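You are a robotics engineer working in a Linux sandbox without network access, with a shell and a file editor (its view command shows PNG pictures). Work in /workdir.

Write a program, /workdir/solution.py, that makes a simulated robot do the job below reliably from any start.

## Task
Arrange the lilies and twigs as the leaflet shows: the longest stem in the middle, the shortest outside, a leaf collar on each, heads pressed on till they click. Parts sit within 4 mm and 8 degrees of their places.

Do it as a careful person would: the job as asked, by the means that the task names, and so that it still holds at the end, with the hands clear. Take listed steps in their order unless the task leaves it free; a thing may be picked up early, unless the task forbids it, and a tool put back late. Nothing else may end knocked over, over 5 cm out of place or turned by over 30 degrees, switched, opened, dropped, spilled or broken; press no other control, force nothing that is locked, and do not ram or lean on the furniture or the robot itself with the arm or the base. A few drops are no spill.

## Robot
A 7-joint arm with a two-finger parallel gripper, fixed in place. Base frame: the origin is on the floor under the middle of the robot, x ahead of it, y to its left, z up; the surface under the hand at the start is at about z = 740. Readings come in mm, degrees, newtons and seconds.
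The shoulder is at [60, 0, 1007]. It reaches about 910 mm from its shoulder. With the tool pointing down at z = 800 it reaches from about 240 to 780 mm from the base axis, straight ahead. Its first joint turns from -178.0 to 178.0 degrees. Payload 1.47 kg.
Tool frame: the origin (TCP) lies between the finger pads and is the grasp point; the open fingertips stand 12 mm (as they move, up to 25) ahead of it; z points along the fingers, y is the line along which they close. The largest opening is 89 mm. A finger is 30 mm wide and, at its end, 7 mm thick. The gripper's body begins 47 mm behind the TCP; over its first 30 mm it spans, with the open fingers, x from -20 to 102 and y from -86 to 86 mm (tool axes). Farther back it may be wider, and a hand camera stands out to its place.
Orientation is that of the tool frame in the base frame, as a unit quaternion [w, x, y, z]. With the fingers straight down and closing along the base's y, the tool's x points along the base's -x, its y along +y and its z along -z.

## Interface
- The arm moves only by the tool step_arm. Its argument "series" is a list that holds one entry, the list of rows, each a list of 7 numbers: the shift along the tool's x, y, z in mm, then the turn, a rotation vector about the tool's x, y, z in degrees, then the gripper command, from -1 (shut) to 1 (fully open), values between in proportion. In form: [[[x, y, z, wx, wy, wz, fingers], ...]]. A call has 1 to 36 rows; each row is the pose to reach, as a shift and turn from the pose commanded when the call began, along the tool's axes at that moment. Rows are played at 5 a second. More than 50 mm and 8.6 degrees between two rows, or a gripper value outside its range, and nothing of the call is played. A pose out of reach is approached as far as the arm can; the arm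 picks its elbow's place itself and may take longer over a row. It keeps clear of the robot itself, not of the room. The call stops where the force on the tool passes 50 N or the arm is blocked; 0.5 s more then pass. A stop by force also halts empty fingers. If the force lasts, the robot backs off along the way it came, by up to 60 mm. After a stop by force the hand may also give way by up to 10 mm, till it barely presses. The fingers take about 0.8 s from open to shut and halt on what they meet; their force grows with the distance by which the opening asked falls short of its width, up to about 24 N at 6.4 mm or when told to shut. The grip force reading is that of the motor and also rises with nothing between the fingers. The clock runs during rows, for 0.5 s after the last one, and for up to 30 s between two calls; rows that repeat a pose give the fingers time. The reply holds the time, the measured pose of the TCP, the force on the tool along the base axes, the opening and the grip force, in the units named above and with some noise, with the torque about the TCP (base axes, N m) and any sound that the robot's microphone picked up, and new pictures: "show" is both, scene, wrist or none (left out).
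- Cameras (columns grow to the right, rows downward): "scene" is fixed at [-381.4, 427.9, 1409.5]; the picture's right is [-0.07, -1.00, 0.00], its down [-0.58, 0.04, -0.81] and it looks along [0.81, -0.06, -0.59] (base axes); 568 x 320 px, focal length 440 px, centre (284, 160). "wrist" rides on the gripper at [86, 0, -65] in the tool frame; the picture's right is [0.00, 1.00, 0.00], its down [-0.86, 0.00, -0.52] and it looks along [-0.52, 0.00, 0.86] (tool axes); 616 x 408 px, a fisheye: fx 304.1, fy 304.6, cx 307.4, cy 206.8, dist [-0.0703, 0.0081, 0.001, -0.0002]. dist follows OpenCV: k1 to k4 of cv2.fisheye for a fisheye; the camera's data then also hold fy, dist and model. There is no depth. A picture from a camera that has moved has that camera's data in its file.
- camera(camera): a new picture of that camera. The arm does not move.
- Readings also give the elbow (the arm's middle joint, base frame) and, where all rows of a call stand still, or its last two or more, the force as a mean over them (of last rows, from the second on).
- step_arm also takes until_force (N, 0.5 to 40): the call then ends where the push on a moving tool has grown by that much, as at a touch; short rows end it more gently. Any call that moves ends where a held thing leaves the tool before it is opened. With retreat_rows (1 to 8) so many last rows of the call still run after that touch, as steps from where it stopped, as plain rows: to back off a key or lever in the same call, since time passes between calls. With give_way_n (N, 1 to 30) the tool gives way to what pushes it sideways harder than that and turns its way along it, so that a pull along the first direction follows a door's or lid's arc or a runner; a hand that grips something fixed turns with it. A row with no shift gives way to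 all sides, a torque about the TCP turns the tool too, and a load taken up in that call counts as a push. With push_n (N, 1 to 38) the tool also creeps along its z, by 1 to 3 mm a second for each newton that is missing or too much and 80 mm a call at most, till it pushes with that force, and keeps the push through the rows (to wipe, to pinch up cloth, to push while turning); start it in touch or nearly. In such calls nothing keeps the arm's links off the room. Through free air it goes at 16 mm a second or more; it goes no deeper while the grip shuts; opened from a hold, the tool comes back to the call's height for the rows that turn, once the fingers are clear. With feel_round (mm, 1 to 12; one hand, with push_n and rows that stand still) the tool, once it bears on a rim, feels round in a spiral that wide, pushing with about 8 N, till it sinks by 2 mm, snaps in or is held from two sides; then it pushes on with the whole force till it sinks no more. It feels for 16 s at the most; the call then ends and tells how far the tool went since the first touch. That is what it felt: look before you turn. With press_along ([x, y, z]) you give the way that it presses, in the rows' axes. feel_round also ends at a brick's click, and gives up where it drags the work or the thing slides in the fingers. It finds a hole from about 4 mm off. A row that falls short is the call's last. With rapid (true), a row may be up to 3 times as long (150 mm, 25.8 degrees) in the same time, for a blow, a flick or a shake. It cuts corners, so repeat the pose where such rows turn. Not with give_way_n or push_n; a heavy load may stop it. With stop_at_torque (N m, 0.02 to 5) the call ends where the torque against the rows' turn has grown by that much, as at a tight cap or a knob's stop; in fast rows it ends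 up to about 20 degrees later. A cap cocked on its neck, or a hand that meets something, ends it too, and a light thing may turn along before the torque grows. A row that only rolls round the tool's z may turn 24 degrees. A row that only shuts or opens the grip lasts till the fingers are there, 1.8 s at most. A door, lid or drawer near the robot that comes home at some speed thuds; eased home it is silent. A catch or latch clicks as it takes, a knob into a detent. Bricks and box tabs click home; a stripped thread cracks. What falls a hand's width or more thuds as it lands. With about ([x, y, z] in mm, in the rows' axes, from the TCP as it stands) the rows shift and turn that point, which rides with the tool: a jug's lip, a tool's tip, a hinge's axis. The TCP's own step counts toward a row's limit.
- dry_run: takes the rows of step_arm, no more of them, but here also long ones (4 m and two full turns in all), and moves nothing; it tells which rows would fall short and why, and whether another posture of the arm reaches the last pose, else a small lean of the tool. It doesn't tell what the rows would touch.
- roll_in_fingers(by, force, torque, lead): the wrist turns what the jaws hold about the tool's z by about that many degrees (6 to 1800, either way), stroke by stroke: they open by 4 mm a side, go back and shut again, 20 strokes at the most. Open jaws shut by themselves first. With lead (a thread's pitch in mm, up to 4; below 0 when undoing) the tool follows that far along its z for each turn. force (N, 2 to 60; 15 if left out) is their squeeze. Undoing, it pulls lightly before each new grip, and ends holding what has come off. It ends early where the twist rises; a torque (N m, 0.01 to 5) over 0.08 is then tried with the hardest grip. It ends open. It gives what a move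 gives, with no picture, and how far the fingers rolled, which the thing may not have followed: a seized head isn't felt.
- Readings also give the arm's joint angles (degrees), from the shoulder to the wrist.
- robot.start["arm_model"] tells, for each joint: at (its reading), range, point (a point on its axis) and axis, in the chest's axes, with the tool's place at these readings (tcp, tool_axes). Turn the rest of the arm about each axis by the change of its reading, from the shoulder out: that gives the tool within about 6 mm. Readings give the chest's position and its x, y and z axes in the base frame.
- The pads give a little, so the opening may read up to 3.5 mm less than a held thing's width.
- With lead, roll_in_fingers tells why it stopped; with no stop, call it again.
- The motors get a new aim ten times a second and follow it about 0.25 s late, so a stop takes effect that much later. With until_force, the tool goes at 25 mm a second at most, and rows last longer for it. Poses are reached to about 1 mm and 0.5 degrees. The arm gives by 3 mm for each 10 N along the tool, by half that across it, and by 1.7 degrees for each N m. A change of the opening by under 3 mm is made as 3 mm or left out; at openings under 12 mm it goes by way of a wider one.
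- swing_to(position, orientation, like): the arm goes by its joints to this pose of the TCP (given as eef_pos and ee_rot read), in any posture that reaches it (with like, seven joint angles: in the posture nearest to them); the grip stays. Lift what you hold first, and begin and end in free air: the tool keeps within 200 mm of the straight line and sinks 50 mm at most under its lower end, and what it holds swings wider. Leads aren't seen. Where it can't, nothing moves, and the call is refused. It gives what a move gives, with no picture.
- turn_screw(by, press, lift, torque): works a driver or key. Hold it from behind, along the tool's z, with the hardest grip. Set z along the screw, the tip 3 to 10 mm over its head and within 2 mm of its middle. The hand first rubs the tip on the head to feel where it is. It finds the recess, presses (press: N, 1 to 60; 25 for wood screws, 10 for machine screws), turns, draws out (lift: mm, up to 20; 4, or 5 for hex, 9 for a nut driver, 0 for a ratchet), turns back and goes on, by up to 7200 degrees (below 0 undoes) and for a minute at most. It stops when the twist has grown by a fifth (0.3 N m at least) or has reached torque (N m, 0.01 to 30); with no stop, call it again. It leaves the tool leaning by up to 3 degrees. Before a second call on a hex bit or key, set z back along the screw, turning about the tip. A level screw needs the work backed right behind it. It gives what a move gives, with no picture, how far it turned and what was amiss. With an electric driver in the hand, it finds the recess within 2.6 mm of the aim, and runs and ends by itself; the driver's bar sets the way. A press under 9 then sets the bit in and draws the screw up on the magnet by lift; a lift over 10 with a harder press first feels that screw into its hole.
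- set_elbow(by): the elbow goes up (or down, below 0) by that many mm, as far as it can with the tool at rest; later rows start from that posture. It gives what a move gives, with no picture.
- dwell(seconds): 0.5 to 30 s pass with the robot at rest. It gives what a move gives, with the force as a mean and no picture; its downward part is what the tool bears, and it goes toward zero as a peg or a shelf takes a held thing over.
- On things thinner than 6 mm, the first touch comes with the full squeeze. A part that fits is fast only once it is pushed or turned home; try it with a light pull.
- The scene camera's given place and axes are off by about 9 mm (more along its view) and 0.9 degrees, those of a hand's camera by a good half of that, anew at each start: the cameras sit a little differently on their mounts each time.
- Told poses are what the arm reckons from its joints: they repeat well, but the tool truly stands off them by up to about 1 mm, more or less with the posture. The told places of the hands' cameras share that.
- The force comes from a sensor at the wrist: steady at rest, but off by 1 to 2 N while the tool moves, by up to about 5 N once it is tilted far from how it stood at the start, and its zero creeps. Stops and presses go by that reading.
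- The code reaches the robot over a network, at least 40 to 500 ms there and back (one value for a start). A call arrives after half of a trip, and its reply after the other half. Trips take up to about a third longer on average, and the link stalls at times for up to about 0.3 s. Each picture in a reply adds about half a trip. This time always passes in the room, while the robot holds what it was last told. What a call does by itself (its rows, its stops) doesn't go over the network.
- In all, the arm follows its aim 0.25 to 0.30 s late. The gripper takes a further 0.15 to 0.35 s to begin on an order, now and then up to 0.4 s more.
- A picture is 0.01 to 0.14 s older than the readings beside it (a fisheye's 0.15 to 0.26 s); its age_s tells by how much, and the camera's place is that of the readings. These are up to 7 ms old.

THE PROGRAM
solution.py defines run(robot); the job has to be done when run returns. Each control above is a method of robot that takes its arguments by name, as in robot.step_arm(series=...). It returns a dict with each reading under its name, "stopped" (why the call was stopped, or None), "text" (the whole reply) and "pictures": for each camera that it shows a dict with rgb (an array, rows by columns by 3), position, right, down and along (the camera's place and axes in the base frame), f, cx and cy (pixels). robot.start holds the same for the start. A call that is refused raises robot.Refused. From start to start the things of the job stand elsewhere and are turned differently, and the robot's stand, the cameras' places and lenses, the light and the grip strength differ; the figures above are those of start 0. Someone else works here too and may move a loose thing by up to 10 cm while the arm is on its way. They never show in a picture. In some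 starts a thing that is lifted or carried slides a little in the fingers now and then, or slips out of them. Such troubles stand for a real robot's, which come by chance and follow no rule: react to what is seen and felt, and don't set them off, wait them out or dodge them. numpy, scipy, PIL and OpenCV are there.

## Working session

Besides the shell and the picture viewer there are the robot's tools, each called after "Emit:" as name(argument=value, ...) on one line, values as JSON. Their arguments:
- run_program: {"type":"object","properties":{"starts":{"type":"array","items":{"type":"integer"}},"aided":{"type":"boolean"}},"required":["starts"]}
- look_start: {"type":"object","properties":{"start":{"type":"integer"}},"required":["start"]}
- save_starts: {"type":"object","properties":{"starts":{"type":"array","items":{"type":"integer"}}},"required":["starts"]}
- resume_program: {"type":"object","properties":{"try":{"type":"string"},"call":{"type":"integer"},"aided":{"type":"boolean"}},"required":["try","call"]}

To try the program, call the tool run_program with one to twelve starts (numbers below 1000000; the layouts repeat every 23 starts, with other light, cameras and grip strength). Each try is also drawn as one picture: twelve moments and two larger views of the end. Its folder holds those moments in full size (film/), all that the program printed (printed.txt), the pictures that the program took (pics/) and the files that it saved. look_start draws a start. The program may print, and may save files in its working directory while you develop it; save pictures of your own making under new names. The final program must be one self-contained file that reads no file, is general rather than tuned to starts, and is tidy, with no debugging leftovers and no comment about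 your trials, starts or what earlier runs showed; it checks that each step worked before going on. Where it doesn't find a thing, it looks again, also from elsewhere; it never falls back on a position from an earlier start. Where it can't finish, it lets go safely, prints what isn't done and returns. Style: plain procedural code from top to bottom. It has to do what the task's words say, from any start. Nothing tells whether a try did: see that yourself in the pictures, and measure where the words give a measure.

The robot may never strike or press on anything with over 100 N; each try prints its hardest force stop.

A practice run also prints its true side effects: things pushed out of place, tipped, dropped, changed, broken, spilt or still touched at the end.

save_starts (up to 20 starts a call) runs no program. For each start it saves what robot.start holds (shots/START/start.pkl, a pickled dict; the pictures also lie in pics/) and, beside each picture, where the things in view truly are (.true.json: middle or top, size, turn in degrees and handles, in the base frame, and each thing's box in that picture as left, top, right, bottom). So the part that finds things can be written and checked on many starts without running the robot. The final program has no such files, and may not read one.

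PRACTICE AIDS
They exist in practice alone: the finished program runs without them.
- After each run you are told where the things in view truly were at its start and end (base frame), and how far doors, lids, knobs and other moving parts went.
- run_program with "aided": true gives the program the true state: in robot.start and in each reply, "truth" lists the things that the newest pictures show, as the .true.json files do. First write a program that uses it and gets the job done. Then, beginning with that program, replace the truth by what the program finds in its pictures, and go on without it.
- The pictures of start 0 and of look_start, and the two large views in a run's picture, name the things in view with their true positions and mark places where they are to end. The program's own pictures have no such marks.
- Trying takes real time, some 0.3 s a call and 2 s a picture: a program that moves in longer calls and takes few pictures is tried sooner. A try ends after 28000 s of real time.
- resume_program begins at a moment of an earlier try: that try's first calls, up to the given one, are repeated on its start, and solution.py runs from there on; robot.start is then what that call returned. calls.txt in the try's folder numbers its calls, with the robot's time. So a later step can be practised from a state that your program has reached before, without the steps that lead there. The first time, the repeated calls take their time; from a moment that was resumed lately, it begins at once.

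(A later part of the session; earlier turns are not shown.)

```bash
cd /workdir && cat src/p5.py
```

```text
# ---------------------------------------------------------------- moving

def tool_pose():
    w, x, y, z = S.reading["ee_rot"]
    return pose_of(S.reading["eef_pos"], Rotation.from_quat([x, y, z, w]).as_matrix())


def posture():
    return np.array(S.reading["joint angles"], float)


def note(reply):
    """Takes in the readings of a reply, and notices when the fingers have lost their part."""
    S.reading, S.gap = reply, reply["finger_gap"]
    S.clicked |= any(line.startswith("heard") and ("snap" in line or "click" in line)
                     for line in reply["text"].splitlines())
    log_reply(reply)  #D
    if S.load and (S.gap < 0.6 * S.load.grasp.width or "left" in (reply["stopped"] or "")):
        kind, S.load = S.load.kind, None
        S.last_seen.append(tool_pose()[:3, 3])
        raise Trouble(f"the {NAMES[kind]} slipped out of the fingers")


def send(steps, **options):
    """Plays these steps, each a pose in the frame of the tool as it stands."""
    rows = np.column_stack([steps[:, :3, 3], rotation_vector(steps),
                            np.full(len(steps), 2 * S.order / FULL_GAP - 1)])
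    note(S.robot.step_arm(series=[rows.tolist()], **options))


def play(step, pace=30, rest=0, **options):
    """Moves straight on by this step, pace mm in each row, then rests for some rows."""
    distance, angle = apart(np.eye(4), step)
    count = min(int(max(distance, 5 * angle) / pace) + 1, 36 - rest)
    send(between(np.eye(4), step, np.minimum(np.arange(1, count + rest + 1) / count, 1)), **options)


def check_arrival(goal):
    if S.reading["stopped"] or apart(tool_pose(), goal)[0] > 8:
        raise Trouble("the arm did not get where it was sent")


def go(goal, pace=30, rest=1, **options):
    """Goes straight to the goal through free air."""
    play(inv(tool_pose()) @ goal, pace, rest, **options)
    check_arrival(goal)


def feel_toward(goal, force, pace=3):
    """Goes gently toward the goal; tells whether it got there without meeting anything."""
    play(inv(tool_pose()) @ goal, pace, until_force=force)
    return not S.reading["stopped"]


def set_fingers(gap):
    S.order = gap
    play(np.eye(4), rest=3)


def straight_way(poses, joints, margin):
    """The posture at the end of a way that is free and within reach, or None."""
    if clearance(poses).min() < margin:
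        return None
    for pose in poses[::-5][::-1]:
        after, reached = solve(pose[None], joints, 8)
        if not reached[0] or np.abs(after[0] - joints).max() > 35:
            return None
        joints = after[0]
    return joints if arm_distance(joints[None])[0] > 3 else None


def exits(pose, joints):
    """Straight ways from a pose out into free air: their lengths, corners and last postures."""
    margin, ways = min(clearance(pose[None])[0] - 1.5, 5), []
    inward = -unit(pose[:3, 3] * [1, 1, 0])
    for back in (0, 50):
        corner = pose @ shift(z=-back)
        start = straight_way(line(pose, corner), joints, margin)
        for slant in (0, 0.7) if start is not None else ():
            here, reached = corner, start
            for rise in (0, 40, 90, 150, 220, 300):
                end = pose_of(rise * (UP + slant * inward)) @ corner
                here, reached = end, straight_way(line(here, end), reached, margin)
                if reached is None:
                    break
                if (rise or not slant) and clearance(end[None])[0] > 20:
                    ways.append((back + rise * (1 + slant), [corner] * bool(back) + [end], reached))
    return ways


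def swing_is_free(start, end):
    joints = np.linspace(start, end, int(np.abs(end - start).max() / 2.5) + 2)
    for sample_every in (6, 1):
        tools = forward(joints[::sample_every])[0]
        if (clearance(tools).min() < 15 or arm_distance(joints[::sample_every]).min() < 15
                or norm(tools[:, :2, 3], axis=1).min() < 190):
            return False
    return True


def swing(start, end):
    """Leads the tool along the arc that it makes when the joints turn evenly between two postures."""
    arc = forward(np.linspace(start, end, int(2 * np.abs(end - start).max()) + 2))[0]
    distance, angle = apart(arc[:-1], arc[1:])
    rows = np.cumsum(np.maximum(distance / 32, angle / 5.5)).astype(int)
    arc = arc[1:][np.diff(rows, append=-1) != 0]
    for piece in np.array_split(arc, len(arc) // 25 + 1):
        send(inv(tool_pose()) @ piece)
        check_arrival(piece[-1])


def route(goal, joints):
    """Rises as little as is needed, swings over and comes down at the goal, if there is a way."""
    ways_in = exits(goal, joints)
    pairs = sorted(((out, back) for out in exits(tool_pose(), posture()) for back in ways_in),
                   key=lambda pair: pair[0][0] + pair[1][0])
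    for (_, out, start), (_, back, end) in pairs[:150]:
        if swing_is_free(start, end):
            for pose in out:
                if apart(tool_pose(), pose)[0] > 1:
                    go(pose, rest=0)
            swing(start, end)
            for pose in [*back[-2::-1], goal]:
                if apart(tool_pose(), pose)[0] > 3:
                    go(pose, rest=0)
            return True
    return False


def travel(goal, joints):
    """Brings the tool to the goal in about this posture, clear of all that is known."""
    here = tool_pose()
    distance, angle = apart(here, goal)
    if distance < 150 and angle < 45:
        margin = min(clearance(np.array([here, goal])).min() - 1.5, 5)
        if straight_way(line(here, goal), posture(), margin) is not None:
            return go(goal, rest=0) if distance + angle > 2 else None
    if route(goal, joints):
        return None
    for heading in (bearing(here[:3, 3]), bearing(unit(here[:3, 3]) + unit(goal[:3, 3])),
                    bearing(goal[:3, 3])):
        hub = turn(z=heading) @ shift(450, 0, S.table + 480) @ hand_axes(0, 0)
        hub_joints, cost = best_postures(hub[None, None])
        if np.isfinite(cost[0]) and route(hub, hub_joints[0]) and route(goal, joints):
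            return None
    raise Trouble("there is no free way to the next place")


def back_away():
    """Draws the hand back from whatever it is near."""
    here = tool_pose()
    ends = [here @ shift(z=-45), shift(z=45) @ here, shift(z=30) @ here @ shift(z=-30)]
    feel_toward(max(ends, key=lambda end: clearance(line(here, end)[1:]).clip(None, 8).mean()), 10, 5)


# ---------------------------------------------------------------- looking

def picture_at(pose):
    go(pose, rest=2, show="wrist")
    return S.reading["pictures"]["wrist"]


def look(pose):
    view = hand_view(picture_at(pose), S.gap)
    log_view(view)  #D
    return view


def look_twice(pose, base=32):
    """Views from the left and the right of a pose, as far apart as there is room for."""
    views, margin = [], min(clearance(pose[None])[0] - 1.5, 5)
    for side in (1, -1):
        here = tool_pose()
        for across, rise, back in ((1, 0, 0), (1, 30, 0), (1, 0, 30), (0.6, 0, 0), (0.5, 50, 0), (0, 0, 0)):
            trial = shift(z=rise) @ pose @ shift(0, side * across * base, -back)
            way = np.vstack([line(here, trial), line(trial, pose)])
            if not across or straight_way(way, posture(), margin) is not None:
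                views.append(look(trial))
                break
    return views


def facing(point, heading, tilt, distance):
    """The tool's poses from which the camera has the point in the middle of its picture."""
    sight = S.camera[:3, 3] + np.multiply.outer(distance, S.camera[:3, 2])
    return pose_of(point) @ hand_axes(heading, tilt) @ pose_of(-sight)


def visit(poses, costs):
    """Travels to the best of these poses that is free and within reach; None if there is none."""
    free = np.nonzero(clearance(poses) > 25)[0]
    free = free[np.argsort(costs[free])[:40]]
    if not len(free):
        return None
    joints, effort = best_postures(poses[free, None])
    for k in np.argsort(effort + costs[free])[:2]:
        if np.isfinite(effort[k]):
            try:
                travel(poses[free[k]], joints[k])
                return poses[free[k]]
            except Trouble:
                if S.reading["stopped"]:
                    raise
    return None


def look_around(point, distance, headings=(0,), tilt=20):
    """Pairs of views of a place, from about this far and from about these sides."""
    views = []
    for heading in headings:
        swerve, lean, farther = combinations([0, -25, 25, -50, 50], [0, -18, 18, 36], [0, 60, 130, 220])
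        pose = visit(facing(point, bearing(point) + heading + swerve, tilt + lean, distance + farther),
                     0.4 * np.abs(swerve) + 0.6 * np.abs(lean) + 0.3 * farther)
        if pose is not None:
            views += look_twice(pose, distance / 5)
    return views


def ring_pictures(offset):
    """Pictures looking down from two arcs over the table."""
    pictures = []
    for radius, pitch, inset, order in ((400, 34, 20, 1), (640, 24, 130, -1)):
        angles = np.arange(-120, 121, 5.0)
        angles = angles[depth_in(S.outline, radius * vectors(cos(angles), sin(angles), 0)) > inset]
        if not len(angles):
            continue
        angles = np.linspace(angles[0], angles[-1], int(np.ceil(np.ptp(angles) / pitch)) + 1)
        for angle in angles[::order] + offset * pitch:
            tilt = np.array([31, 20, 8, 42, 20])
            axes = hand_axes(angle, tilt) @ shift(*-S.camera[:3, 3])
            eyes = turn(z=angle) @ shift(radius - np.array([0, 0, 0, 0, 60]), 0, S.table + 450)
            pose = visit(pose_of(eyes[:, :3, 3]) @ axes, np.abs(tilt - 31.0) + [0, 0, 0, 0, 30])
            if pose is not None:
                pictures.append(picture_at(pose))
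    return pictures


def survey_views(pictures):
    """Views of these pictures, with the camera's tint and the table's outline judged from them."""
    S.cast = colour_cast(pictures)
    views = [hand_view(picture, S.gap) for picture in pictures]
    S.outline = find_table(views)
    return views


def find_fixtures(views):
    for name in FOOTPRINTS:
        pose = find_fixture(name, views, (500, 0), 800)
        if pose is not None:
            S.fixtures[name] = pose


def first_survey():
    """Learns the hand's camera, the table, the fixtures and the parts."""
    top = shift(z=max(0, S.table + 390 - tool_pose()[2, 3])) @ tool_pose()
    pictures = [picture_at(top @ turn(z=angle)) for angle in (0, 45, -45)]
    survey_views(pictures)
    for offset in (0, 0.4, -0.3):
        pictures += ring_pictures(offset)
        S.mount = calibrate(pictures)
        find_fixtures(survey_views(pictures))
        if len(S.fixtures) == len(FOOTPRINTS):
            break
    else:
        raise Trouble("the " + " and the ".join(set(FOOTPRINTS) - set(S.fixtures)) + " cannot be found")
    centre = S.fixtures["stand"][:3, 3]
    for heading, tilt in ((-70, 10), (0, 15), (70, 10)):
        swerve, distance = combinations([0, -20, 20], [390, 450, 520])
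        pose = visit(facing(centre, bearing(centre) + heading + swerve, tilt, distance),
                     np.abs(swerve) + 0.2 * distance)
        if pose is not None:
            pictures.append(picture_at(pose))
    S.mount = calibrate(pictures)
    views = survey_views(pictures)
    find_fixtures(views)
    find_parts(views, np.array([450, 0, 0]), 950)
    S.floor = S.table
    S.holes = np.array([inv(S.fixtures["rack"]) @ part.pose for part in S.parts
                        if shape_at(part.kind, part.pose) is not SHAPES[part.kind]]).reshape(-1, 4, 4)
    log_world()  #D


def shows(views, point):
    """The views that have the point near, in the picture and not behind a fixture."""
    return [view for view in best_views(views, point, len(views))
            if norm(eye_of(view)[:3, 3] - point) < 520
            and solid_distance(np.linspace(point + 10 * UP, eye_of(view)[:3, 3], 40)).min() > 0]


def is_gone(part, views):
    """Whether the views show plainly that the part is not where it was."""
    pose = place_of(part)
    shape = shape_at(part.kind, pose)
    views = shows(views, middle_of(part))[:4]
    if len(views) < 2 or max(match(shape, pose, [view])[0] for view in views) > 0.3:
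        return False
    views = without(views, [other for other in S.parts if other is not part])
    return match(shape, pose, views)[1] > 0.45 and refit(part.kind, pose, views, 2, 4)[1] < 0.27


def check_fixtures(views):
    """Finds again any fixture that the views show to have been moved."""
    for name in ("stand", "rack", "board"):
        before = S.fixtures[name]
        near = shows(views, point_of(before, z=HEIGHTS[name]))
        score, seen = match(SHAPES[name], before, near)
        if seen < 0.4 or score > 0.22:
            continue
        log('fixture doubt', name, score, seen)  #D
        after = find_fixture(name, look_around(before[:3, 3], 430, (0, 50)), before[:3, 3], 150)
        if after is not None and apart(before, after)[0] > 4:
            carried = [part for part in S.parts if part.step is None
                       and over_fixture(name, middle_of(part)[None])[0]]
            for part in carried:
                part.pose = after @ inv(before) @ part.pose
            S.fixtures[name] = after
            raise Trouble(f"the {name} has been moved")


def review(views, centre, radius=170):
    """Brings what is known of the loose parts round a place up to date."""
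    for part in [part for part in S.parts if part.step is None]:
        distance = norm((middle_of(part) - centre)[:2])
        if distance < radius and is_gone(part, views):
            log('gone', part.kind, middle_of(part))  #D
            S.parts.remove(part)
            S.last_seen.append(middle_of(part))
    if any(map(missing, NAMES)):
        find_parts(views, centre, radius + 40)


def search(kind):
    """Looks for a part whose whereabouts are not known: where one was lost, then all over."""
    while S.last_seen and missing(kind):
        point = np.r_[S.last_seen.pop()[:2], S.table + 20]
        for distance, headings, radius in ((330, (0,), 200), (420, (-55, 55), 330)):
            if missing(kind):
                review(look_around(point, distance, headings), point, radius)
    for offset in (0.4, 0, -0.3):
        if missing(kind):
            views = [hand_view(picture, S.gap) for picture in ring_pictures(offset)]
            review(views, np.array([450, 0, 0]), 950)
```

```bash
cd /workdir && cat src/p6.py
```

```text
# ---------------------------------------------------------------- choosing grasps and places

def grasp_table(part):
    """Rows of: height on the axis, heading, tilt, roll, that point's x and z in the tool, width,
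    opening, how far the grasp may be raised off the table, and cost."""
    def tip_crossing(tilt):
        return np.sign(tilt) * min(0, 15 - 32 * sin(abs(tilt)))

    kind, rows = part.kind, []
    if kind in RODS and part.pose[2, 2] < 0.7:
        length, up = 2 * SHAPES[kind].middle, bearing(part.pose[2, :3])
        heights = [49] if kind == "twig" else [h for h in (length - 25, length - 75) if h > 45]
        for height, tilt, swerve in product(heights, (-100, -90, -80, 80, 90, 100), (0, -10, 10)):
            rows.append((height, up + 180 * (tilt > 0) + swerve, tilt, 0, 0, 17, 6, 20, 6,
                         abs(swerve) + 10 * (tilt > 0)))
    elif kind == "twig":
        for pair, tilt, side in product(range(3), (0, 12, 24, 35, 45, 55, -12, -24, -35), (90, -90)):
            rows.append((182 - 17 * pair, 131.25 - 137.5 * pair + side, tilt, 0, tip_crossing(tilt),
                         24.4, 6.7, 30, 0, 0.8 * abs(tilt) + 10 * pair))
    elif kind in STEM_LENGTH:
        for heading, tilt in product(range(0, 360, 15), (0, 15, 30, 45, -15, -30)):
            rows.append((STEM_LENGTH[kind] - 28, heading, tilt, 0, tip_crossing(tilt), 24.4, 6, 24, 0,
                         0.8 * abs(tilt)))
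    elif kind == "collar":
        for heading, tilt, roll in product((0, 180), range(-45, 46, 15), (0, -15, 15, -30, 30)):
            inset = min(15, 3.5 / (np.tan(np.radians(abs(tilt))) + 1e-6))
            crossing = np.sign(tilt) * (inset / cos(tilt) - 15)
            rows.append((1.3 + 3.5 * bool(tilt), heading, tilt, roll, crossing, 24.4, 14, 25,
                         4 + abs(roll) / 4.5, 0.7 * abs(tilt) + 1.2 * abs(roll)))
        for heading, tilt, x in product((90, -90), range(-180, 180, 15), (0, -9, 9)):
            rows.append((28.3, heading, tilt, 0, x, 3, 83.5, FULL_GAP, 5, 60 + abs(x)))
    else:
        for heading, tilt in product(range(0, 360, 30), (-25, -35, -45, -55, -65, -75, -90, -105, -12,
                                                         0, 20, 40, 60, 75, 90, 105, 120)):
            across_tips = heading % 60 == 30
            rows.append((61.5, heading, tilt, 0, 0, 12 if across_tips else 6, 56 if across_tips else 49.6,
                         68 if across_tips else 62, 4, 0.5 * abs(tilt + 40) + 10 * (not across_tips)))
        for heading, tilt, x in product(range(0, 360, 30), range(-165, 181, 30), (0, -9, 9)):
            rows.append((9, heading, tilt, 0, x, 17, 13.6, 25, 4, 90))
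    return np.array(rows, float)


def crowding(distance):
    """The cost of coming this near to something; infinite where it would be touched."""
    return np.where(distance > 0.3, 60 / (1 + np.maximum(distance, 0)), np.inf)


def sweep_distance(poses, gap, balls):
    """For each series of poses (m, k, 4, 4), the hand's least distance from the spheres;
    below zero where it would meet a solid."""
    flat = poses.reshape(-1, 4, 4)
    distance = np.where(hand_distance(flat, gap) > 0.5, ball_distance(flat, gap, balls), -1)
    return distance.reshape(len(poses), -1).min(1)


def feasible_grasps(part):
    """The grasps by which the part can be taken as it lies, the cheapest first."""
    table, own = grasp_table(part), SHAPES[part.kind].balls
    height, heading, tilt, roll, x, z, width, opening, slack, cost = table.T
    square = shift(z=height) @ hand_axes(heading, tilt) @ shift(-x, 0, -z)
    tools = part.pose @ shift(z=height) @ turn(x=roll) @ shift(z=-height) @ square
    others, lift, cost = obstacles(part), np.zeros(len(table)), cost.copy()
    cost[(tools[:, 2, 2] > -0.3)] = np.inf
    for shut, wide in set(zip(width, opening)):
        group = np.nonzero((width == shut) & np.isfinite(cost))[0]
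        corners = np.vstack([vectors(*combinations([-15, 15], [-gap / 2 - 6.5, gap / 2 + 6.5],
                                                   [fingertip(gap)])) for gap in (shut, wide)])
        tips = apply(tools[group], corners)
        lift[group] = np.maximum(0, 1.3 + (support_height(tips) - tips[..., 2]).max(1, initial=-9))
        cost[group[lift[group] > slack[group] + 1e-3]] = np.inf
        cost[group[ball_distance(square[group], shut + 1, own) < -1.5]] = np.inf
        group = group[np.isfinite(cost[group])]
        if len(group):
            tools[group] = shift(z=lift[group]) @ tools[group]
            way_in = tools[group, None] @ shift(z=-np.array([0, 8, 18, 30, 45, 70]))
            way_up = shift(z=np.array([0, 15, 35, 60])) @ tools[group, None]
            target = moved_balls(part.pose, own, -1)
            cost[group] += crowding(np.minimum.reduce([
                sweep_distance(way_in, wide, np.vstack([others, target])),
                sweep_distance(way_up, shut, others),
                sweep_distance(tools[group, None], (shut + wide) / 2, others)]))
    chosen = np.argsort(cost)[:min(90, np.isfinite(cost).sum())]
    if not len(chosen):
        return []
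    tools = tools[chosen]
    joints, effort = best_postures(np.stack([tools @ shift(z=-70), tools, shift(z=55) @ tools], 1))
    grasps = []
    for k, tool, q, total in zip(chosen, tools, joints, effort + cost[chosen] + 2 * lift[chosen]):
        upright = shift(z=height[k] + lift[k]) @ turn(x=-roll[k]) @ shift(z=-height[k] - lift[k])
        grasps.append(Record(tool=tool, joints=q, cost=total, width=width[k], opening=opening[k],
                             in_hand=inv(upright @ inv(part.pose) @ tool),
                             pivot=shift(z=height[k]) @ turn(z=heading[k]),
                             style=(height[k], tilt[k], x[k], z[k], round(lift[k] / 3))))
    log_grasps(part, table, cost, grasps, chosen)  #D
    return sorted((grasp for grasp in grasps if np.isfinite(grasp.cost)), key=lambda g: g.cost)


def stem_in(socket):
    return next((part for part in S.parts if part.step is not None and part.kind in RODS
                 and STEPS[part.step][1] == socket), None)


def nominal_pose(step):
    """Where the part of this step belongs, on its stem as that stands or in its socket."""
    kind, socket, direction = STEPS[step]
    stand = S.fixtures["stand"]
    if kind in RODS:
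        return stand @ SOCKETS[socket]
    stem = stem_in(socket)
    top = place_of(stem) @ shift(z=STEM_LENGTH[stem.kind])
    along = (inv(top) @ stand @ turn(z=direction))[:3, 0]
    return top @ turn(z=bearing(along)) @ shift(z=-COLLAR_DROP if kind == "collar" else -HEAD_DEPTH)


def places_for(step):
    """The poses at which the part of this step may be let go.

    way is the direction from which it comes in, and entry how far along that it first engages."""
    kind = STEPS[step][0]
    if kind in RODS:
        spin, short = combinations(np.arange(0, 360, 15), [0, 13])
        entry, cost = SOCKET_DEPTH - short, 3.0 * short
    elif kind == "collar":
        spin, short = combinations([0, 180], [0, 10, 22, 36])
        entry, cost = COLLAR_DROP - short, 2.0 * short
    else:
        spin, short = combinations(np.arange(0, 360, 15), [0])
        entry, cost = HEAD_DEPTH - short, 70.0 * (spin % 60 > 0)
    poses = nominal_pose(step) @ shift(z=short) @ turn(z=spin)
    return Record(poses=poses, way=poses[0, :3, 2], entry=entry, cost=cost)


def rack_places():
    """The poses of a rod in any hole of the rack that is known to be free."""
    holes = S.fixtures["rack"] @ S.holes
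    feet = np.array([place_of(part)[:3, 3] for part in S.parts])
    holes = holes[norm(holes[:, None, :3, 3] - feet, axis=-1).min(1) > 15]
    poses = (holes[:, None] @ turn(z=np.arange(0, 360, 30))).reshape(-1, 4, 4)
    return Record(poses=poses, way=UP, entry=np.full(len(poses), RACK_DEPTH), cost=np.zeros(len(poses)))


def resting_places(part):
    """Poses on free spots of the table, from which a head or a collar is easy to take."""
    grid = level_grid((400, 0), 700, 20, S.table).reshape(-1, 3)
    reach = norm(grid[:, :2], axis=1)
    grid = grid[(reach > 330) & (reach < 680) & (support_height(grid) == S.table)
                & ~over_fixture("leaflet", grid, 90) & (depth_in(S.outline, grid) > 70)]
    room = cKDTree(obstacles(part)[:, :2]).query(grid[:, :2])[0]
    merit = np.minimum(room, 130) - 0.03 * norm(grid - middle_of(part), axis=1)
    if part.kind == "collar":
        yaw, lean, spin = combinations([0, -35, 35, -70, 70], [0, -12, 12], [0, 180])
        rest = turn(z=yaw) @ shift(z=0.13 * np.abs(lean)) @ turn(x=lean) @ turn(z=spin)
    else:
        yaw, lean, spin = combinations([0, -50, 50, -100, 100], [0], np.arange(30, 390, 60))
        rest = turn(z=180 + yaw) @ shift(-30, 0, 6.5) @ turn(y=73.5) @ turn(z=spin)
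    poses, costs = [], []
    while len(poses) < 3 and len(grid):
        spot, best = grid[merit.argmax()], merit.max()
        poses.append(pose_of(spot + UP) @ turn(z=bearing(spot)) @ rest)
        costs.append(130 - best + 0.2 * np.abs(yaw) + np.abs(lean))
        grid, merit = [values[norm(grid - spot, axis=1) > 120] for values in (grid, merit)]
    if not poses:
        raise Trouble("there is no free spot on the table")
    costs = np.concatenate(costs)
    return Record(poses=np.vstack(poses), way=UP, entry=0 * costs, cost=costs)


def plan_put(part, grasp, in_hand, places):
    """The best of the places for a part that is held like this, or None."""
    tools, balls = places.poses @ inv(in_hand), obstacles(part)
    heights = np.outer(places.entry, [0, 0.25, 0.5, 0.75, 1, 1, 1]) + [0, 0, 0, 0, 0, 20, 45]
    way_in = pose_of(heights[..., None] * places.way) @ tools[:, None]
    cost = places.cost + 0.1 * apart(tool_pose(), tools)[1] * (
        norm(tools[:, :3, 3] - tool_pose()[:3, 3], axis=1) < 150)
    live = np.nonzero(tools[:, 2, 2] < 0.25)[0]
    if len(live):
        live = live[hand_distance(tools[live], grasp.opening) > 0.5]
    if not len(live):
        return None
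    distance = np.minimum.reduce([
        sweep_distance(way_in[live], grasp.width, balls),
        sweep_distance(tools[live, None], grasp.opening, balls),
        load_distance(way_in[live, -1], Record(kind=part.kind, in_hand=in_hand), balls) + 2])
    ways_out = np.stack([tools[live, None] @ shift(z=-np.array([8, 18, 30, 45, 60])),
                         pose_of(np.outer([8, 18, 30, 45, 60], places.way)) @ tools[live, None]])
    out = np.array([sweep_distance(way, grasp.opening, balls) for way in ways_out])
    cost = cost[live] + crowding(np.minimum(distance, out.max(0)))
    chosen = np.argsort(cost)[:min(16, np.isfinite(cost).sum())]
    if not len(chosen):
        return None
    joints, effort = best_postures(way_in[live[chosen]][:, [-1, 0]])
    best = np.argmin(effort + cost[chosen])
    if not np.isfinite(effort[best]):
        return None
    k, index = chosen[best], live[chosen[best]]
    return Record(pose=places.poses[index], way=places.way, entry=places.entry[index],
                  hover=way_in[index, -1], joints=joints[best], cost=effort[best] + cost[k],
                  along_tool=out[0, k] >= min(out[1, k], 4))


def plan_grasp(part, places, suits=None, previous=None):
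    """The grasp that is best for both taking the part and putting it at one of the places."""
    grasps = [grasp for grasp in feasible_grasps(part) if not suits or suits(grasp)]
    for grasp in grasps:
        grasp.cost += 40 * part.tried.count(grasp.style)
        if previous is not None:
            grasp.cost += min(15, apart(previous.tool, grasp.tool)[1])
    puts, best, least = {}, None, np.inf
    for grasp in sorted(grasps, key=lambda g: g.cost):
        if grasp.cost + min([np.inf] + list(puts.values())) * 0.5 > least and best or len(puts) > 25:
            break
        if grasp.style not in puts:
            plan = plan_put(part, grasp, grasp.in_hand, places)
            puts[grasp.style] = plan.cost if plan else np.inf
        if grasp.cost + puts[grasp.style] < least:
            best, least = grasp, grasp.cost + puts[grasp.style]
    log('plan', part.kind, middle_of(part), 'n', len(grasps), best and (np.array(best.style), best.width, '%.0f+%.0f' % (best.cost, least - best.cost), best.joints))  #D
    return best
```

```bash
cd /workdir && cat src/p7.py; cat dev/hook.py; cat build.py; cat lg; ls dev runs
```

```text
# ---------------------------------------------------------------- taking a part

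# How unsure a part's seat in the fingers is, when it is snug and when it has slid.
IN_HAND_SPREADS = {
    "twig": ((1, 0.5, 0.7, 1.5, 0.7, 5), (3, 0.7, 5, 2.5, 5, 20)),
    "collar": ((0.8, 0.3, 0.5, 0.7, 1.2, 2), (4, 0.5, 3, 2, 8, 8)),
    **dict.fromkeys(STEM_LENGTH, ((0.7, 0.3, 0.7, 0.4, 0.7, 0), (2, 0.4, 5, 0.7, 5, 0))),
    **dict.fromkeys(HEADS, ((1, 0.5, 1, 1.5, 2, 3), (4, 0.7, 4, 3, 10, 6)))}


def loose_parts(kind):
    return [part for part in S.parts if part.step is None and part.kind == kind]


def lose(part):
    S.parts.remove(part)
    S.last_seen.append(middle_of(part))


def behind(views, parts):
    """The views with just what these parts cover marked as unknown."""
    pieces = [piece for part in parts for piece in pieces_of(part.kind, place_of(part))]
    return [blank_out(view, pieces) for view in views]


def see_part(part, views, spread):
    """Measures a loose part afresh."""
    shape = shape_at(part.kind, part.pose)
    clear = behind(views, [other for other in S.parts if other is not part
                           and norm(middle_of(other) - middle_of(part)) < 170])
    if match(shape, part.pose, clear)[1] > 0.5:
        views = clear
    pose, score = refit(part.kind, part.pose, views, spread, 2 * spread)
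    log_fit('part', part.kind, part.pose, pose, score, views)  #D
    latest, seen = match(shape, pose, views[-1:])
    if score < FAIR_MATCH or seen > 0.25 and latest < POOR_MATCH:
        lose(part)
        raise Trouble(f"the {NAMES[part.kind]} is not where it was")
    part.pose = pose


def approach(part, grasp, places, suits):
    """Brings the open fingers near the part, looking at it on the way; gives the grasp to use."""
    if S.order > 35:
        set_fingers(25)
    views = []
    for _ in range(5):
        travel(grasp.tool @ shift(z=-70), grasp.joints)
        if views:
            set_fingers(grasp.opening)
            views = views[:2] + [look(grasp.tool @ shift(z=-42))]
            see_part(part, views, 1)
        else:
            views = look_twice(grasp.tool @ shift(z=-70))
            check_fixtures(views)
            review(views, middle_of(part))
            if part not in S.parts:
                raise Trouble(f"the {NAMES[part.kind]} has been moved")
            see_part(part, views, 3)
        before, grasp = grasp, plan_grasp(part, places, suits, grasp)
        if grasp is None:
            raise Trouble(f"the {NAMES[part.kind]} cannot be taken as it lies")
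        distance, angle = apart(before.tool, grasp.tool)
        if len(views) == 3 and distance < 6 and angle < 12 and grasp.width == before.width:
            return grasp
        if angle > 60:
            views = []
    raise Trouble(f"the {NAMES[part.kind]} is hard to make out")


def take(part, grasp, places, suits=None):
    """Takes a part and lifts it clear, with a grasp that lets it be put at one of the places."""
    part.failures += 1
    grasp = approach(part, grasp, places, suits)
    part.tried.append(grasp.style)
    go(grasp.tool @ shift(z=-36))
    feel_toward(grasp.tool, 5)
    if apart(tool_pose(), grasp.tool)[0] > 4:
        raise Trouble(f"the fingers met something on their way to the {NAMES[part.kind]}")
    set_fingers(0)
    log('gap', S.gap, grasp.width, vec6(inv(grasp.tool) @ tool_pose()))  #D
    if abs(S.gap - grasp.width) > 2.5 + 0.08 * grasp.width:
        set_fingers(grasp.opening)
        raise Trouble(f"the fingers did not close on the {NAMES[part.kind]} as planned")
    S.parts.remove(part)
    S.load = Record(kind=part.kind, part=part, grasp=grasp, in_hand=grasp.in_hand, failures=0)
    way = part.pose[:3, 2] if part.pose[2, 2] > 0.9 else UP
    height = 75 if over_fixture("stand", part.pose[None, :3, 3])[0] else 55
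    if not feel_toward(pose_of(height * way) @ tool_pose(), 8, 5):
        raise Trouble(f"the {NAMES[part.kind]} caught on something")
    see_load([look(tool_pose())])


def see_load(views):
    """Measures how the part sits in the fingers, allowing that it may have slid."""
    shape, before, pivot = SHAPES[S.load.kind], S.load.in_hand, S.load.grasp.pivot
    views = [Record(**{**vars(view), "told": S.camera}) for view in views]
    snug, slid = IN_HAND_SPREADS[S.load.kind]
    poses = [fit(shape, before, views, snug, pivot=pivot, trust=0.004),
             fit(shape, fit(shape, before, views, slid, band=3, pivot=pivot, trust=0.004), views,
                 snug, pivot=pivot, trust=0.002)]
    scores = [match(shape, pose, views)[0] for pose in poses]
    S.load.in_hand = poses[int(scores[1] > scores[0] + 0.05)]
    log_fit('load', S.load.kind, before, S.load.in_hand, scores, views)  #D


# ---------------------------------------------------------------- putting a part in place

def parts_in(socket):
    return [part for part in S.parts if part.step is not None and STEPS[part.step][1] == socket]


def see_stand(views):
    """Measures the stand afresh, by its sockets."""
    shape, before = SHAPES["sockets"], S.fixtures["stand"]
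    poses = [fit(shape, pose, views, (1.2, 1.2, 0, 0, 0, 0.3), 10, trust=0.003)
             for pose in (before, fit(shape, before, views, (5, 5, 0, 0, 0, 1.5), 8, band=3))]
    scores = [match(shape, pose, views)[0] for pose in poses]
    S.fixtures["stand"] = poses[int(scores[1] > scores[0] + 0.05)]
    log_fit('stand', 'stand', before, S.fixtures["stand"], scores, views)  #D


def see_rod(socket, views):
    """Measures how the rod in a socket leans, with all that it carries; tells if it is there."""
    rod = stem_in(socket)
    shape, before = sunk_shape(rod.kind), place_of(rod)
    views = behind(views, [part for part in S.parts if part.step is not None and part is not rod])
    pose = before.copy()
    pose[:3, 3] += point_of(S.fixtures["stand"] @ SOCKETS[socket], z=14) - point_of(before, z=14)
    pose = fit(shape, pose, views, (0.7, 0.7, 0, 1.8, 1.8, 0), pivot=shift(z=14), trust=0.003)
    score, seen = match(shape, pose, views)
    log_fit('rod%d' % socket, rod.kind, before, pose, (score, seen), views)  #D
    if score > POOR_MATCH:
        change = inv(S.fixtures["stand"]) @ pose @ inv(rod.pose)
        for part in parts_in(socket):
            part.pose = change @ part.pose
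    return score > POOR_MATCH or seen < 0.15


def see_place(step, views):
    """Measures the socket or the stem that is to take the part in the fingers."""
    kind, socket, _ = STEPS[step]
    views = [blank_out(view, pieces_of(kind, view.tool @ S.load.in_hand)) for view in views]
    see_stand(views)
    if kind not in RODS and not see_rod(socket, views):
        raise Trouble("the stem is not seen in its socket")


def plan_for_load(places):
    plan = plan_put(S.load, S.load.grasp, S.load.in_hand, places)
    if plan is None:
        raise Trouble(f"the {NAMES[S.load.kind]} cannot be put down as it is held")
    return plan


def tool_over(plan, height=0.0):
    """The tool's pose that holds the part this far over its place."""
    return pose_of(height * plan.way) @ plan.pose @ inv(S.load.in_hand)


def height_over(plan):
    return (tool_pose()[:3, 3] - tool_over(plan)[:3, 3]) @ plan.way


def line_up(step):
    """Brings the part just over its place, looking at both on the way; gives the plan."""
    plan = plan_for_load(places_for(step))
    for _ in range(3):
        travel(plan.hover, plan.joints)
        views = look_twice(plan.hover)
        check_fixtures(views)
        see_load(views)
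        see_place(step, views)
        before, plan = plan, plan_for_load(places_for(step))
        if apart(before.hover, plan.hover)[1] < 20:
            break
    travel(plan.hover, plan.joints)
    relative = inv(nominal_pose(step)) @ plan.pose
    for _ in range(3):
        near = tool_over(plan, plan.entry + 14)
        views.append(look(near))
        see_load(views[-1:])
        see_place(step, views)
        plan.pose = nominal_pose(step) @ relative
        if apart(near, tool_over(plan, plan.entry + 14))[0] < 3:
            break
    return plan


def engage(plan):
    """Lowers the part until it has gone in, trying a little aside whenever it meets the rim."""
    aim, enough = plan.pose, min(12, 0.55 * plan.entry)
    across = unit(np.cross(plan.way, tool_pose()[:3, 1]))
    sideways = np.array([across, np.cross(plan.way, across)])
    for offset in ((0, 0), (2, 0), (-2, 0), (0, 2), (0, -2), (4, 0), (-4, 0)):
        plan.pose = pose_of(offset @ sideways) @ aim
        go(tool_over(plan, plan.entry + 7))
        free = feel_toward(tool_over(plan, -2), 4.5, 2)
        log('engage', offset, free, 'height %.1f of %.1f' % (height_over(plan), plan.entry), S.reading['force'])  #D
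        if plan.entry - height_over(plan) > enough:
            return
        go(pose_of(7 * plan.way) @ tool_pose())
    raise Trouble(f"the {NAMES[S.load.kind]} does not go in")


def press_home(plan):
    """Presses a head on until it clicks."""
    for force in (18, 26):
        if not S.clicked:
            free = feel_toward(pose_of(-(3 + 0.4 * force) * plan.way) @ tool_pose(), force, 0.4)
            log('press', free, S.clicked, 'height %.1f' % height_over(plan), S.reading['force'])  #D
            if free:
                break
    if not S.clicked:
        go(tool_over(plan, plan.entry + 20), 10)
        raise Trouble("the head did not click")


def let_go(plan, step=None):
    """Opens the fingers and draws the hand away; gives the part."""
    load, S.load = S.load, None
    part, pose = load.part, plan.pose
    if step is not None:
        spin = bearing((inv(nominal_pose(step)) @ tool_pose() @ load.in_hand)[:3, 0])
        pose = inv(S.fixtures["stand"]) @ nominal_pose(step) @ turn(z=spin)
    part.pose, part.step = pose, step
    S.parts.append(part)
    set_fingers(load.grasp.opening)
    here = tool_pose()
    feel_toward(here @ shift(z=-65) if plan.along_tool else pose_of(65 * plan.way) @ here, 6, 5)
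    return part


def check_part(part, views):
    """Makes sure that a part sits in its place; if not, it counts as loose or as lost again."""
    kind, socket, _ = STEPS[part.step]
    there = see_rod(socket, views)
    if kind in RODS:
        if not there:
            lose(part)
        return
    shape, expected = SHAPES[kind], place_of(part)
    views = behind(views, [other for other in S.parts if other.step is not None
                           and STEPS[other.step][1] != socket])
    pose = fit(shape, expected, views, (1.2, 1.2, 2, 1.5, 1.5, 5), trust=0.002)
    (score, seen), error = match(shape, pose, views), inv(nominal_pose(part.step)) @ pose
    twist = (bearing(error[:3, 0]) + 90) % 180 - 90 if kind == "collar" else 0
    log_fit('placed', kind, expected, pose, (score, seen, twist, error[2, 3]), views)  #D
    if seen > 0.15 and score < POOR_MATCH:
        lose(part)
    elif kind == "collar" and (error[2, 3] > 6 or abs(twist) > 6):
        part.pose, part.step = pose, None


def put(step):
    """Puts the part in the fingers in its place and checks it there."""
    plan = line_up(step)
    S.clicked = False
    engage(plan)
    if S.load.kind in HEADS:
        press_home(plan)
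    part = let_go(plan, step)
    views = look_twice(tool_pose())
    see_stand(views)
    check_part(part, views)
    if part not in parts_in(STEPS[step][1]):
        raise Trouble(f"the {NAMES[part.kind]} does not sit in its place")


def set_aside():
    """Puts the part in the fingers back in the rack, or down on a free spot of the table."""
    plan = plan_for_load(rack_places() if S.load.kind in RODS else resting_places(S.load.part))
    travel(plan.hover, plan.joints)
    see_load([look(plan.hover)])
    if S.load.kind in RODS:
        engage(plan)
    else:
        go(tool_over(plan, 14))
        feel_toward(tool_over(plan, -5), 4, 2)
    let_go(plan).tried = []


# ---------------------------------------------------------------- the job

def fetch(step):
    """Takes a part for this step, if need be after laying it where it is better to take."""
    kind, places = STEPS[step][0], places_for(step)
    suits = (lambda g: g.width > 40 and -80 < g.style[1] < -20) if kind in HEADS else (lambda g: g.width < 20)
    if not loose_parts(kind):
        search(kind)
    options = [(plan_grasp(part, places, suits), part) for part in loose_parts(kind)]
    options = [(grasp, part) for grasp, part in options if grasp]
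    if options:
        grasp, part = min(options, key=lambda o: o[0].cost + 60 * o[1].failures)
        return take(part, grasp, places, suits)
    for part in loose_parts(kind):
        spots = resting_places(part)
        grasp = plan_grasp(part, spots) if kind not in RODS else None
        if grasp:
            take(part, grasp, spots)
            set_aside()
            return fetch(step)
    raise Trouble(f"no {NAMES[kind]} can be taken")


def next_step():
    return min(set(range(len(STEPS))) - {part.step for part in S.parts}, default=None)


def begin(robot):
    S.robot, S.load, S.clicked = robot, None, False
    note(robot.start)
    S.order, S.arm = FULL_GAP, arm_model(robot.start)
    S.camera, S.mount = inv(tool_pose()) @ told_eye(robot.start["pictures"]["wrist"]), np.eye(4)
    S.table, S.fixtures, S.parts, S.last_seen = 740, {}, [], []
    S.floor = S.table + 280


def run(robot):
    begin(robot)
    first_survey()
    tries = np.zeros(len(STEPS), int)
    while (step := next_step()) is not None and tries[step] < 7:
        tries[step] += 1
        try:
            log('=== step', step, STEPS[step], 'call', S.calls)  #D
            if S.load and (S.load.kind != STEPS[step][0] or S.load.failures > 1):
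                set_aside()
            if not S.load:
                fetch(step)
            put(step)
        except Trouble as trouble:
            log('TROUBLE', trouble)  #D
            if S.load:
                S.load.failures += 1
            back_away()
    print('done' if step is None else f'stopped at {step}', tries.tolist())


# dev hook
import pickle as _pk, time as _tm
np.set_printoptions(precision=1, suppress=True, linewidth=200)
S.calls = -1; S.pics = -1; S.t0 = _tm.time()
def vec6(T): return np.r_[T[:3,3],rotation_vector(T)]
def log(*a):
    with open('log.txt','a') as f: print(*a,file=f)
def log_reply(r):
    S.calls += 1; S.pics += 'wrist' in (r.get('pictures') or {})
    h=[l for l in r['text'].splitlines() if l.startswith('heard')]
    with open('replies.txt','a') as f: print(S.calls,r['t'],r['eef_pos'],r['force'],r['finger_gap'],r.get('grasp_force'),np.round(r['joint angles']),r.get('stopped'),h,file=f)
    if r.get('stopped') and 'force on the tool changed' not in r['stopped'] or h: log('  call',S.calls,r.get('stopped'),h)
    if r.get('truth'): S.truth=r['truth']
def log_view(v):
    v.number=S.pics; v.gap=S.gap
def _true(kind,pose):
    T=getattr(S,'truth',None)
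    if not T or kind not in NAMES: return ''
    c={'twig':106.5,'collar':15.3,'white':31.5,'yellow':31.5}.get(kind) or STEM_LENGTH[kind]/2
    p=point_of(pose,z=c); T=[t for t in T if kind in t['name']]
    if not T: return ''
    t=min(T,key=lambda t:norm(p-t['centre']))
    return 'ERR %s tilt %.0f/%s yaw %.0f/%s'%(p-t['centre'],np.degrees(np.arccos(min(1,pose[2,2]))),t['tilt'],bearing(pose[:3,0]),t['yaw'])
def log_fit(tag,kind,before,after,score,views):
    world=tool_pose()@after if tag=='load' else after
    d=inv(before)@after
    if tag=='load': d=inv(S.load.grasp.pivot)@d@S.load.grasp.pivot
    log('  fit',tag,kind,'#%d p%d'%(S.calls,S.pics),'d',vec6(d),'score',' '.join('%.2f'%x for x in np.ravel(score)),_true(kind,world))
    with open('fits.pkl','ab') as f: _pk.dump(dict(tag=tag,kind=kind,call=S.calls,before=before,after=after,score=score,views=[(v.number,v.gap) for v in views],tool=tool_pose(),
        cast=S.cast,mount=S.mount,camera=S.camera,pivot=S.load.grasp.pivot if S.load else None,in_hand=S.load.in_hand if S.load else None,truth=getattr(S,'truth',None),
        parts=[(p.kind,place_of(p),p.step) for p in S.parts],fixtures=dict(S.fixtures)),f)
def log_world():
    log('world call',S.calls,'t',S.reading['t'],'mount',np.round(vec6(S.mount),2).tolist(),'table',S.table,{k:missing(k) for k in NAMES if missing(k)},'stand',vec6(S.fixtures['stand']))
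    _pk.dump((S.fixtures,[vars(p) for p in S.parts],S.outline,S.cast,S.mount,S.camera),open('world.pkl','wb'))
def log_grasps(*a): pass
import glob,sys,re
src=''.join(open(f).read() for f in sorted(glob.glob('/workdir/src/p?.py')))
if len(sys.argv)>1 and sys.argv[1]=='final':
    src=''.join(l for l in src.splitlines(True) if not l.rstrip().endswith('#D'))
else:
    src+=open('/workdir/dev/hook.py').read()
    for extra in sys.argv[1:]: src+=open(extra).read()
compile(src,'solution.py','exec')
open('/workdir/solution.py','w').write(src)
print(len(src.splitlines()),'lines')
#!/bin/bash
# lg run start [from-step [to-step]]
f=$(printf "runs/%03d_start%s/log.txt" $1 $2)
awk -v a=${3:-0} -v b=${4:-${3:-99}} 'BEGIN{s=-1} /^=== step/{s=$3} s>=a&&s<=b' $f | sed 's/array//g; s/np.float64//g; s/  */ /g; s/\[ /[/g' | cut -c1-${W:-165}
dev:
ba.py
cal0.npy
cal1.npy
cal10.npy
cal11.npy
cal12.npy
cal13.npy
cal14.npy
cal15.npy
cal16.npy
cal17.npy
cal18.npy
cal19.npy
cal2.npy
cal20.npy
cal21.npy
cal22.npy
cal3.npy
cal4.npy
cal5.npy
cal6.npy
cal7.npy
cal8.npy
cal9.npy
cam.py
e1.py
e2.py
e3.py
e4.py
e5.py
e6.py
e7.py
hook.py
kin.py
off.py
s5.py
sf.py
sheet.py
t1.py
t10.py
t11.py
t12.py
t2.py
t3.py
t4.py
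t5.py
t6.py
t7.py
t8.py
t9.py
world0.pkl
world1.pkl
world10.pkl
world11.pkl
world12.pkl
world13.pkl
world14.pkl
world15.pkl
world16.pkl
world17.pkl
world18.pkl
world19.pkl
world2.pkl
world20.pkl
world21.pkl
world22.pkl
world3.pkl
world4.pkl
world5.pkl
world6.pkl
world7.pkl
world8.pkl
world9.pkl
x1.py
xlib.py

runs:
003_start1
004_start1
005_start5
006_start5
007_start5
008_start5
009_start0
009_start2
010_start1
010_start10
010_start11
010_start12
010_start3
010_start4
010_start5
010_start6
010_start7
010_start8
010_start9
011_start13
011_start14
011_start15
011_start16
011_start17
011_start18
011_start19
011_start20
011_start21
011_start22
012_start5
013_start5
014_start0
015_start0
016_start19
017_start19
018_start0
018_start1
019_start0
019_start1
```

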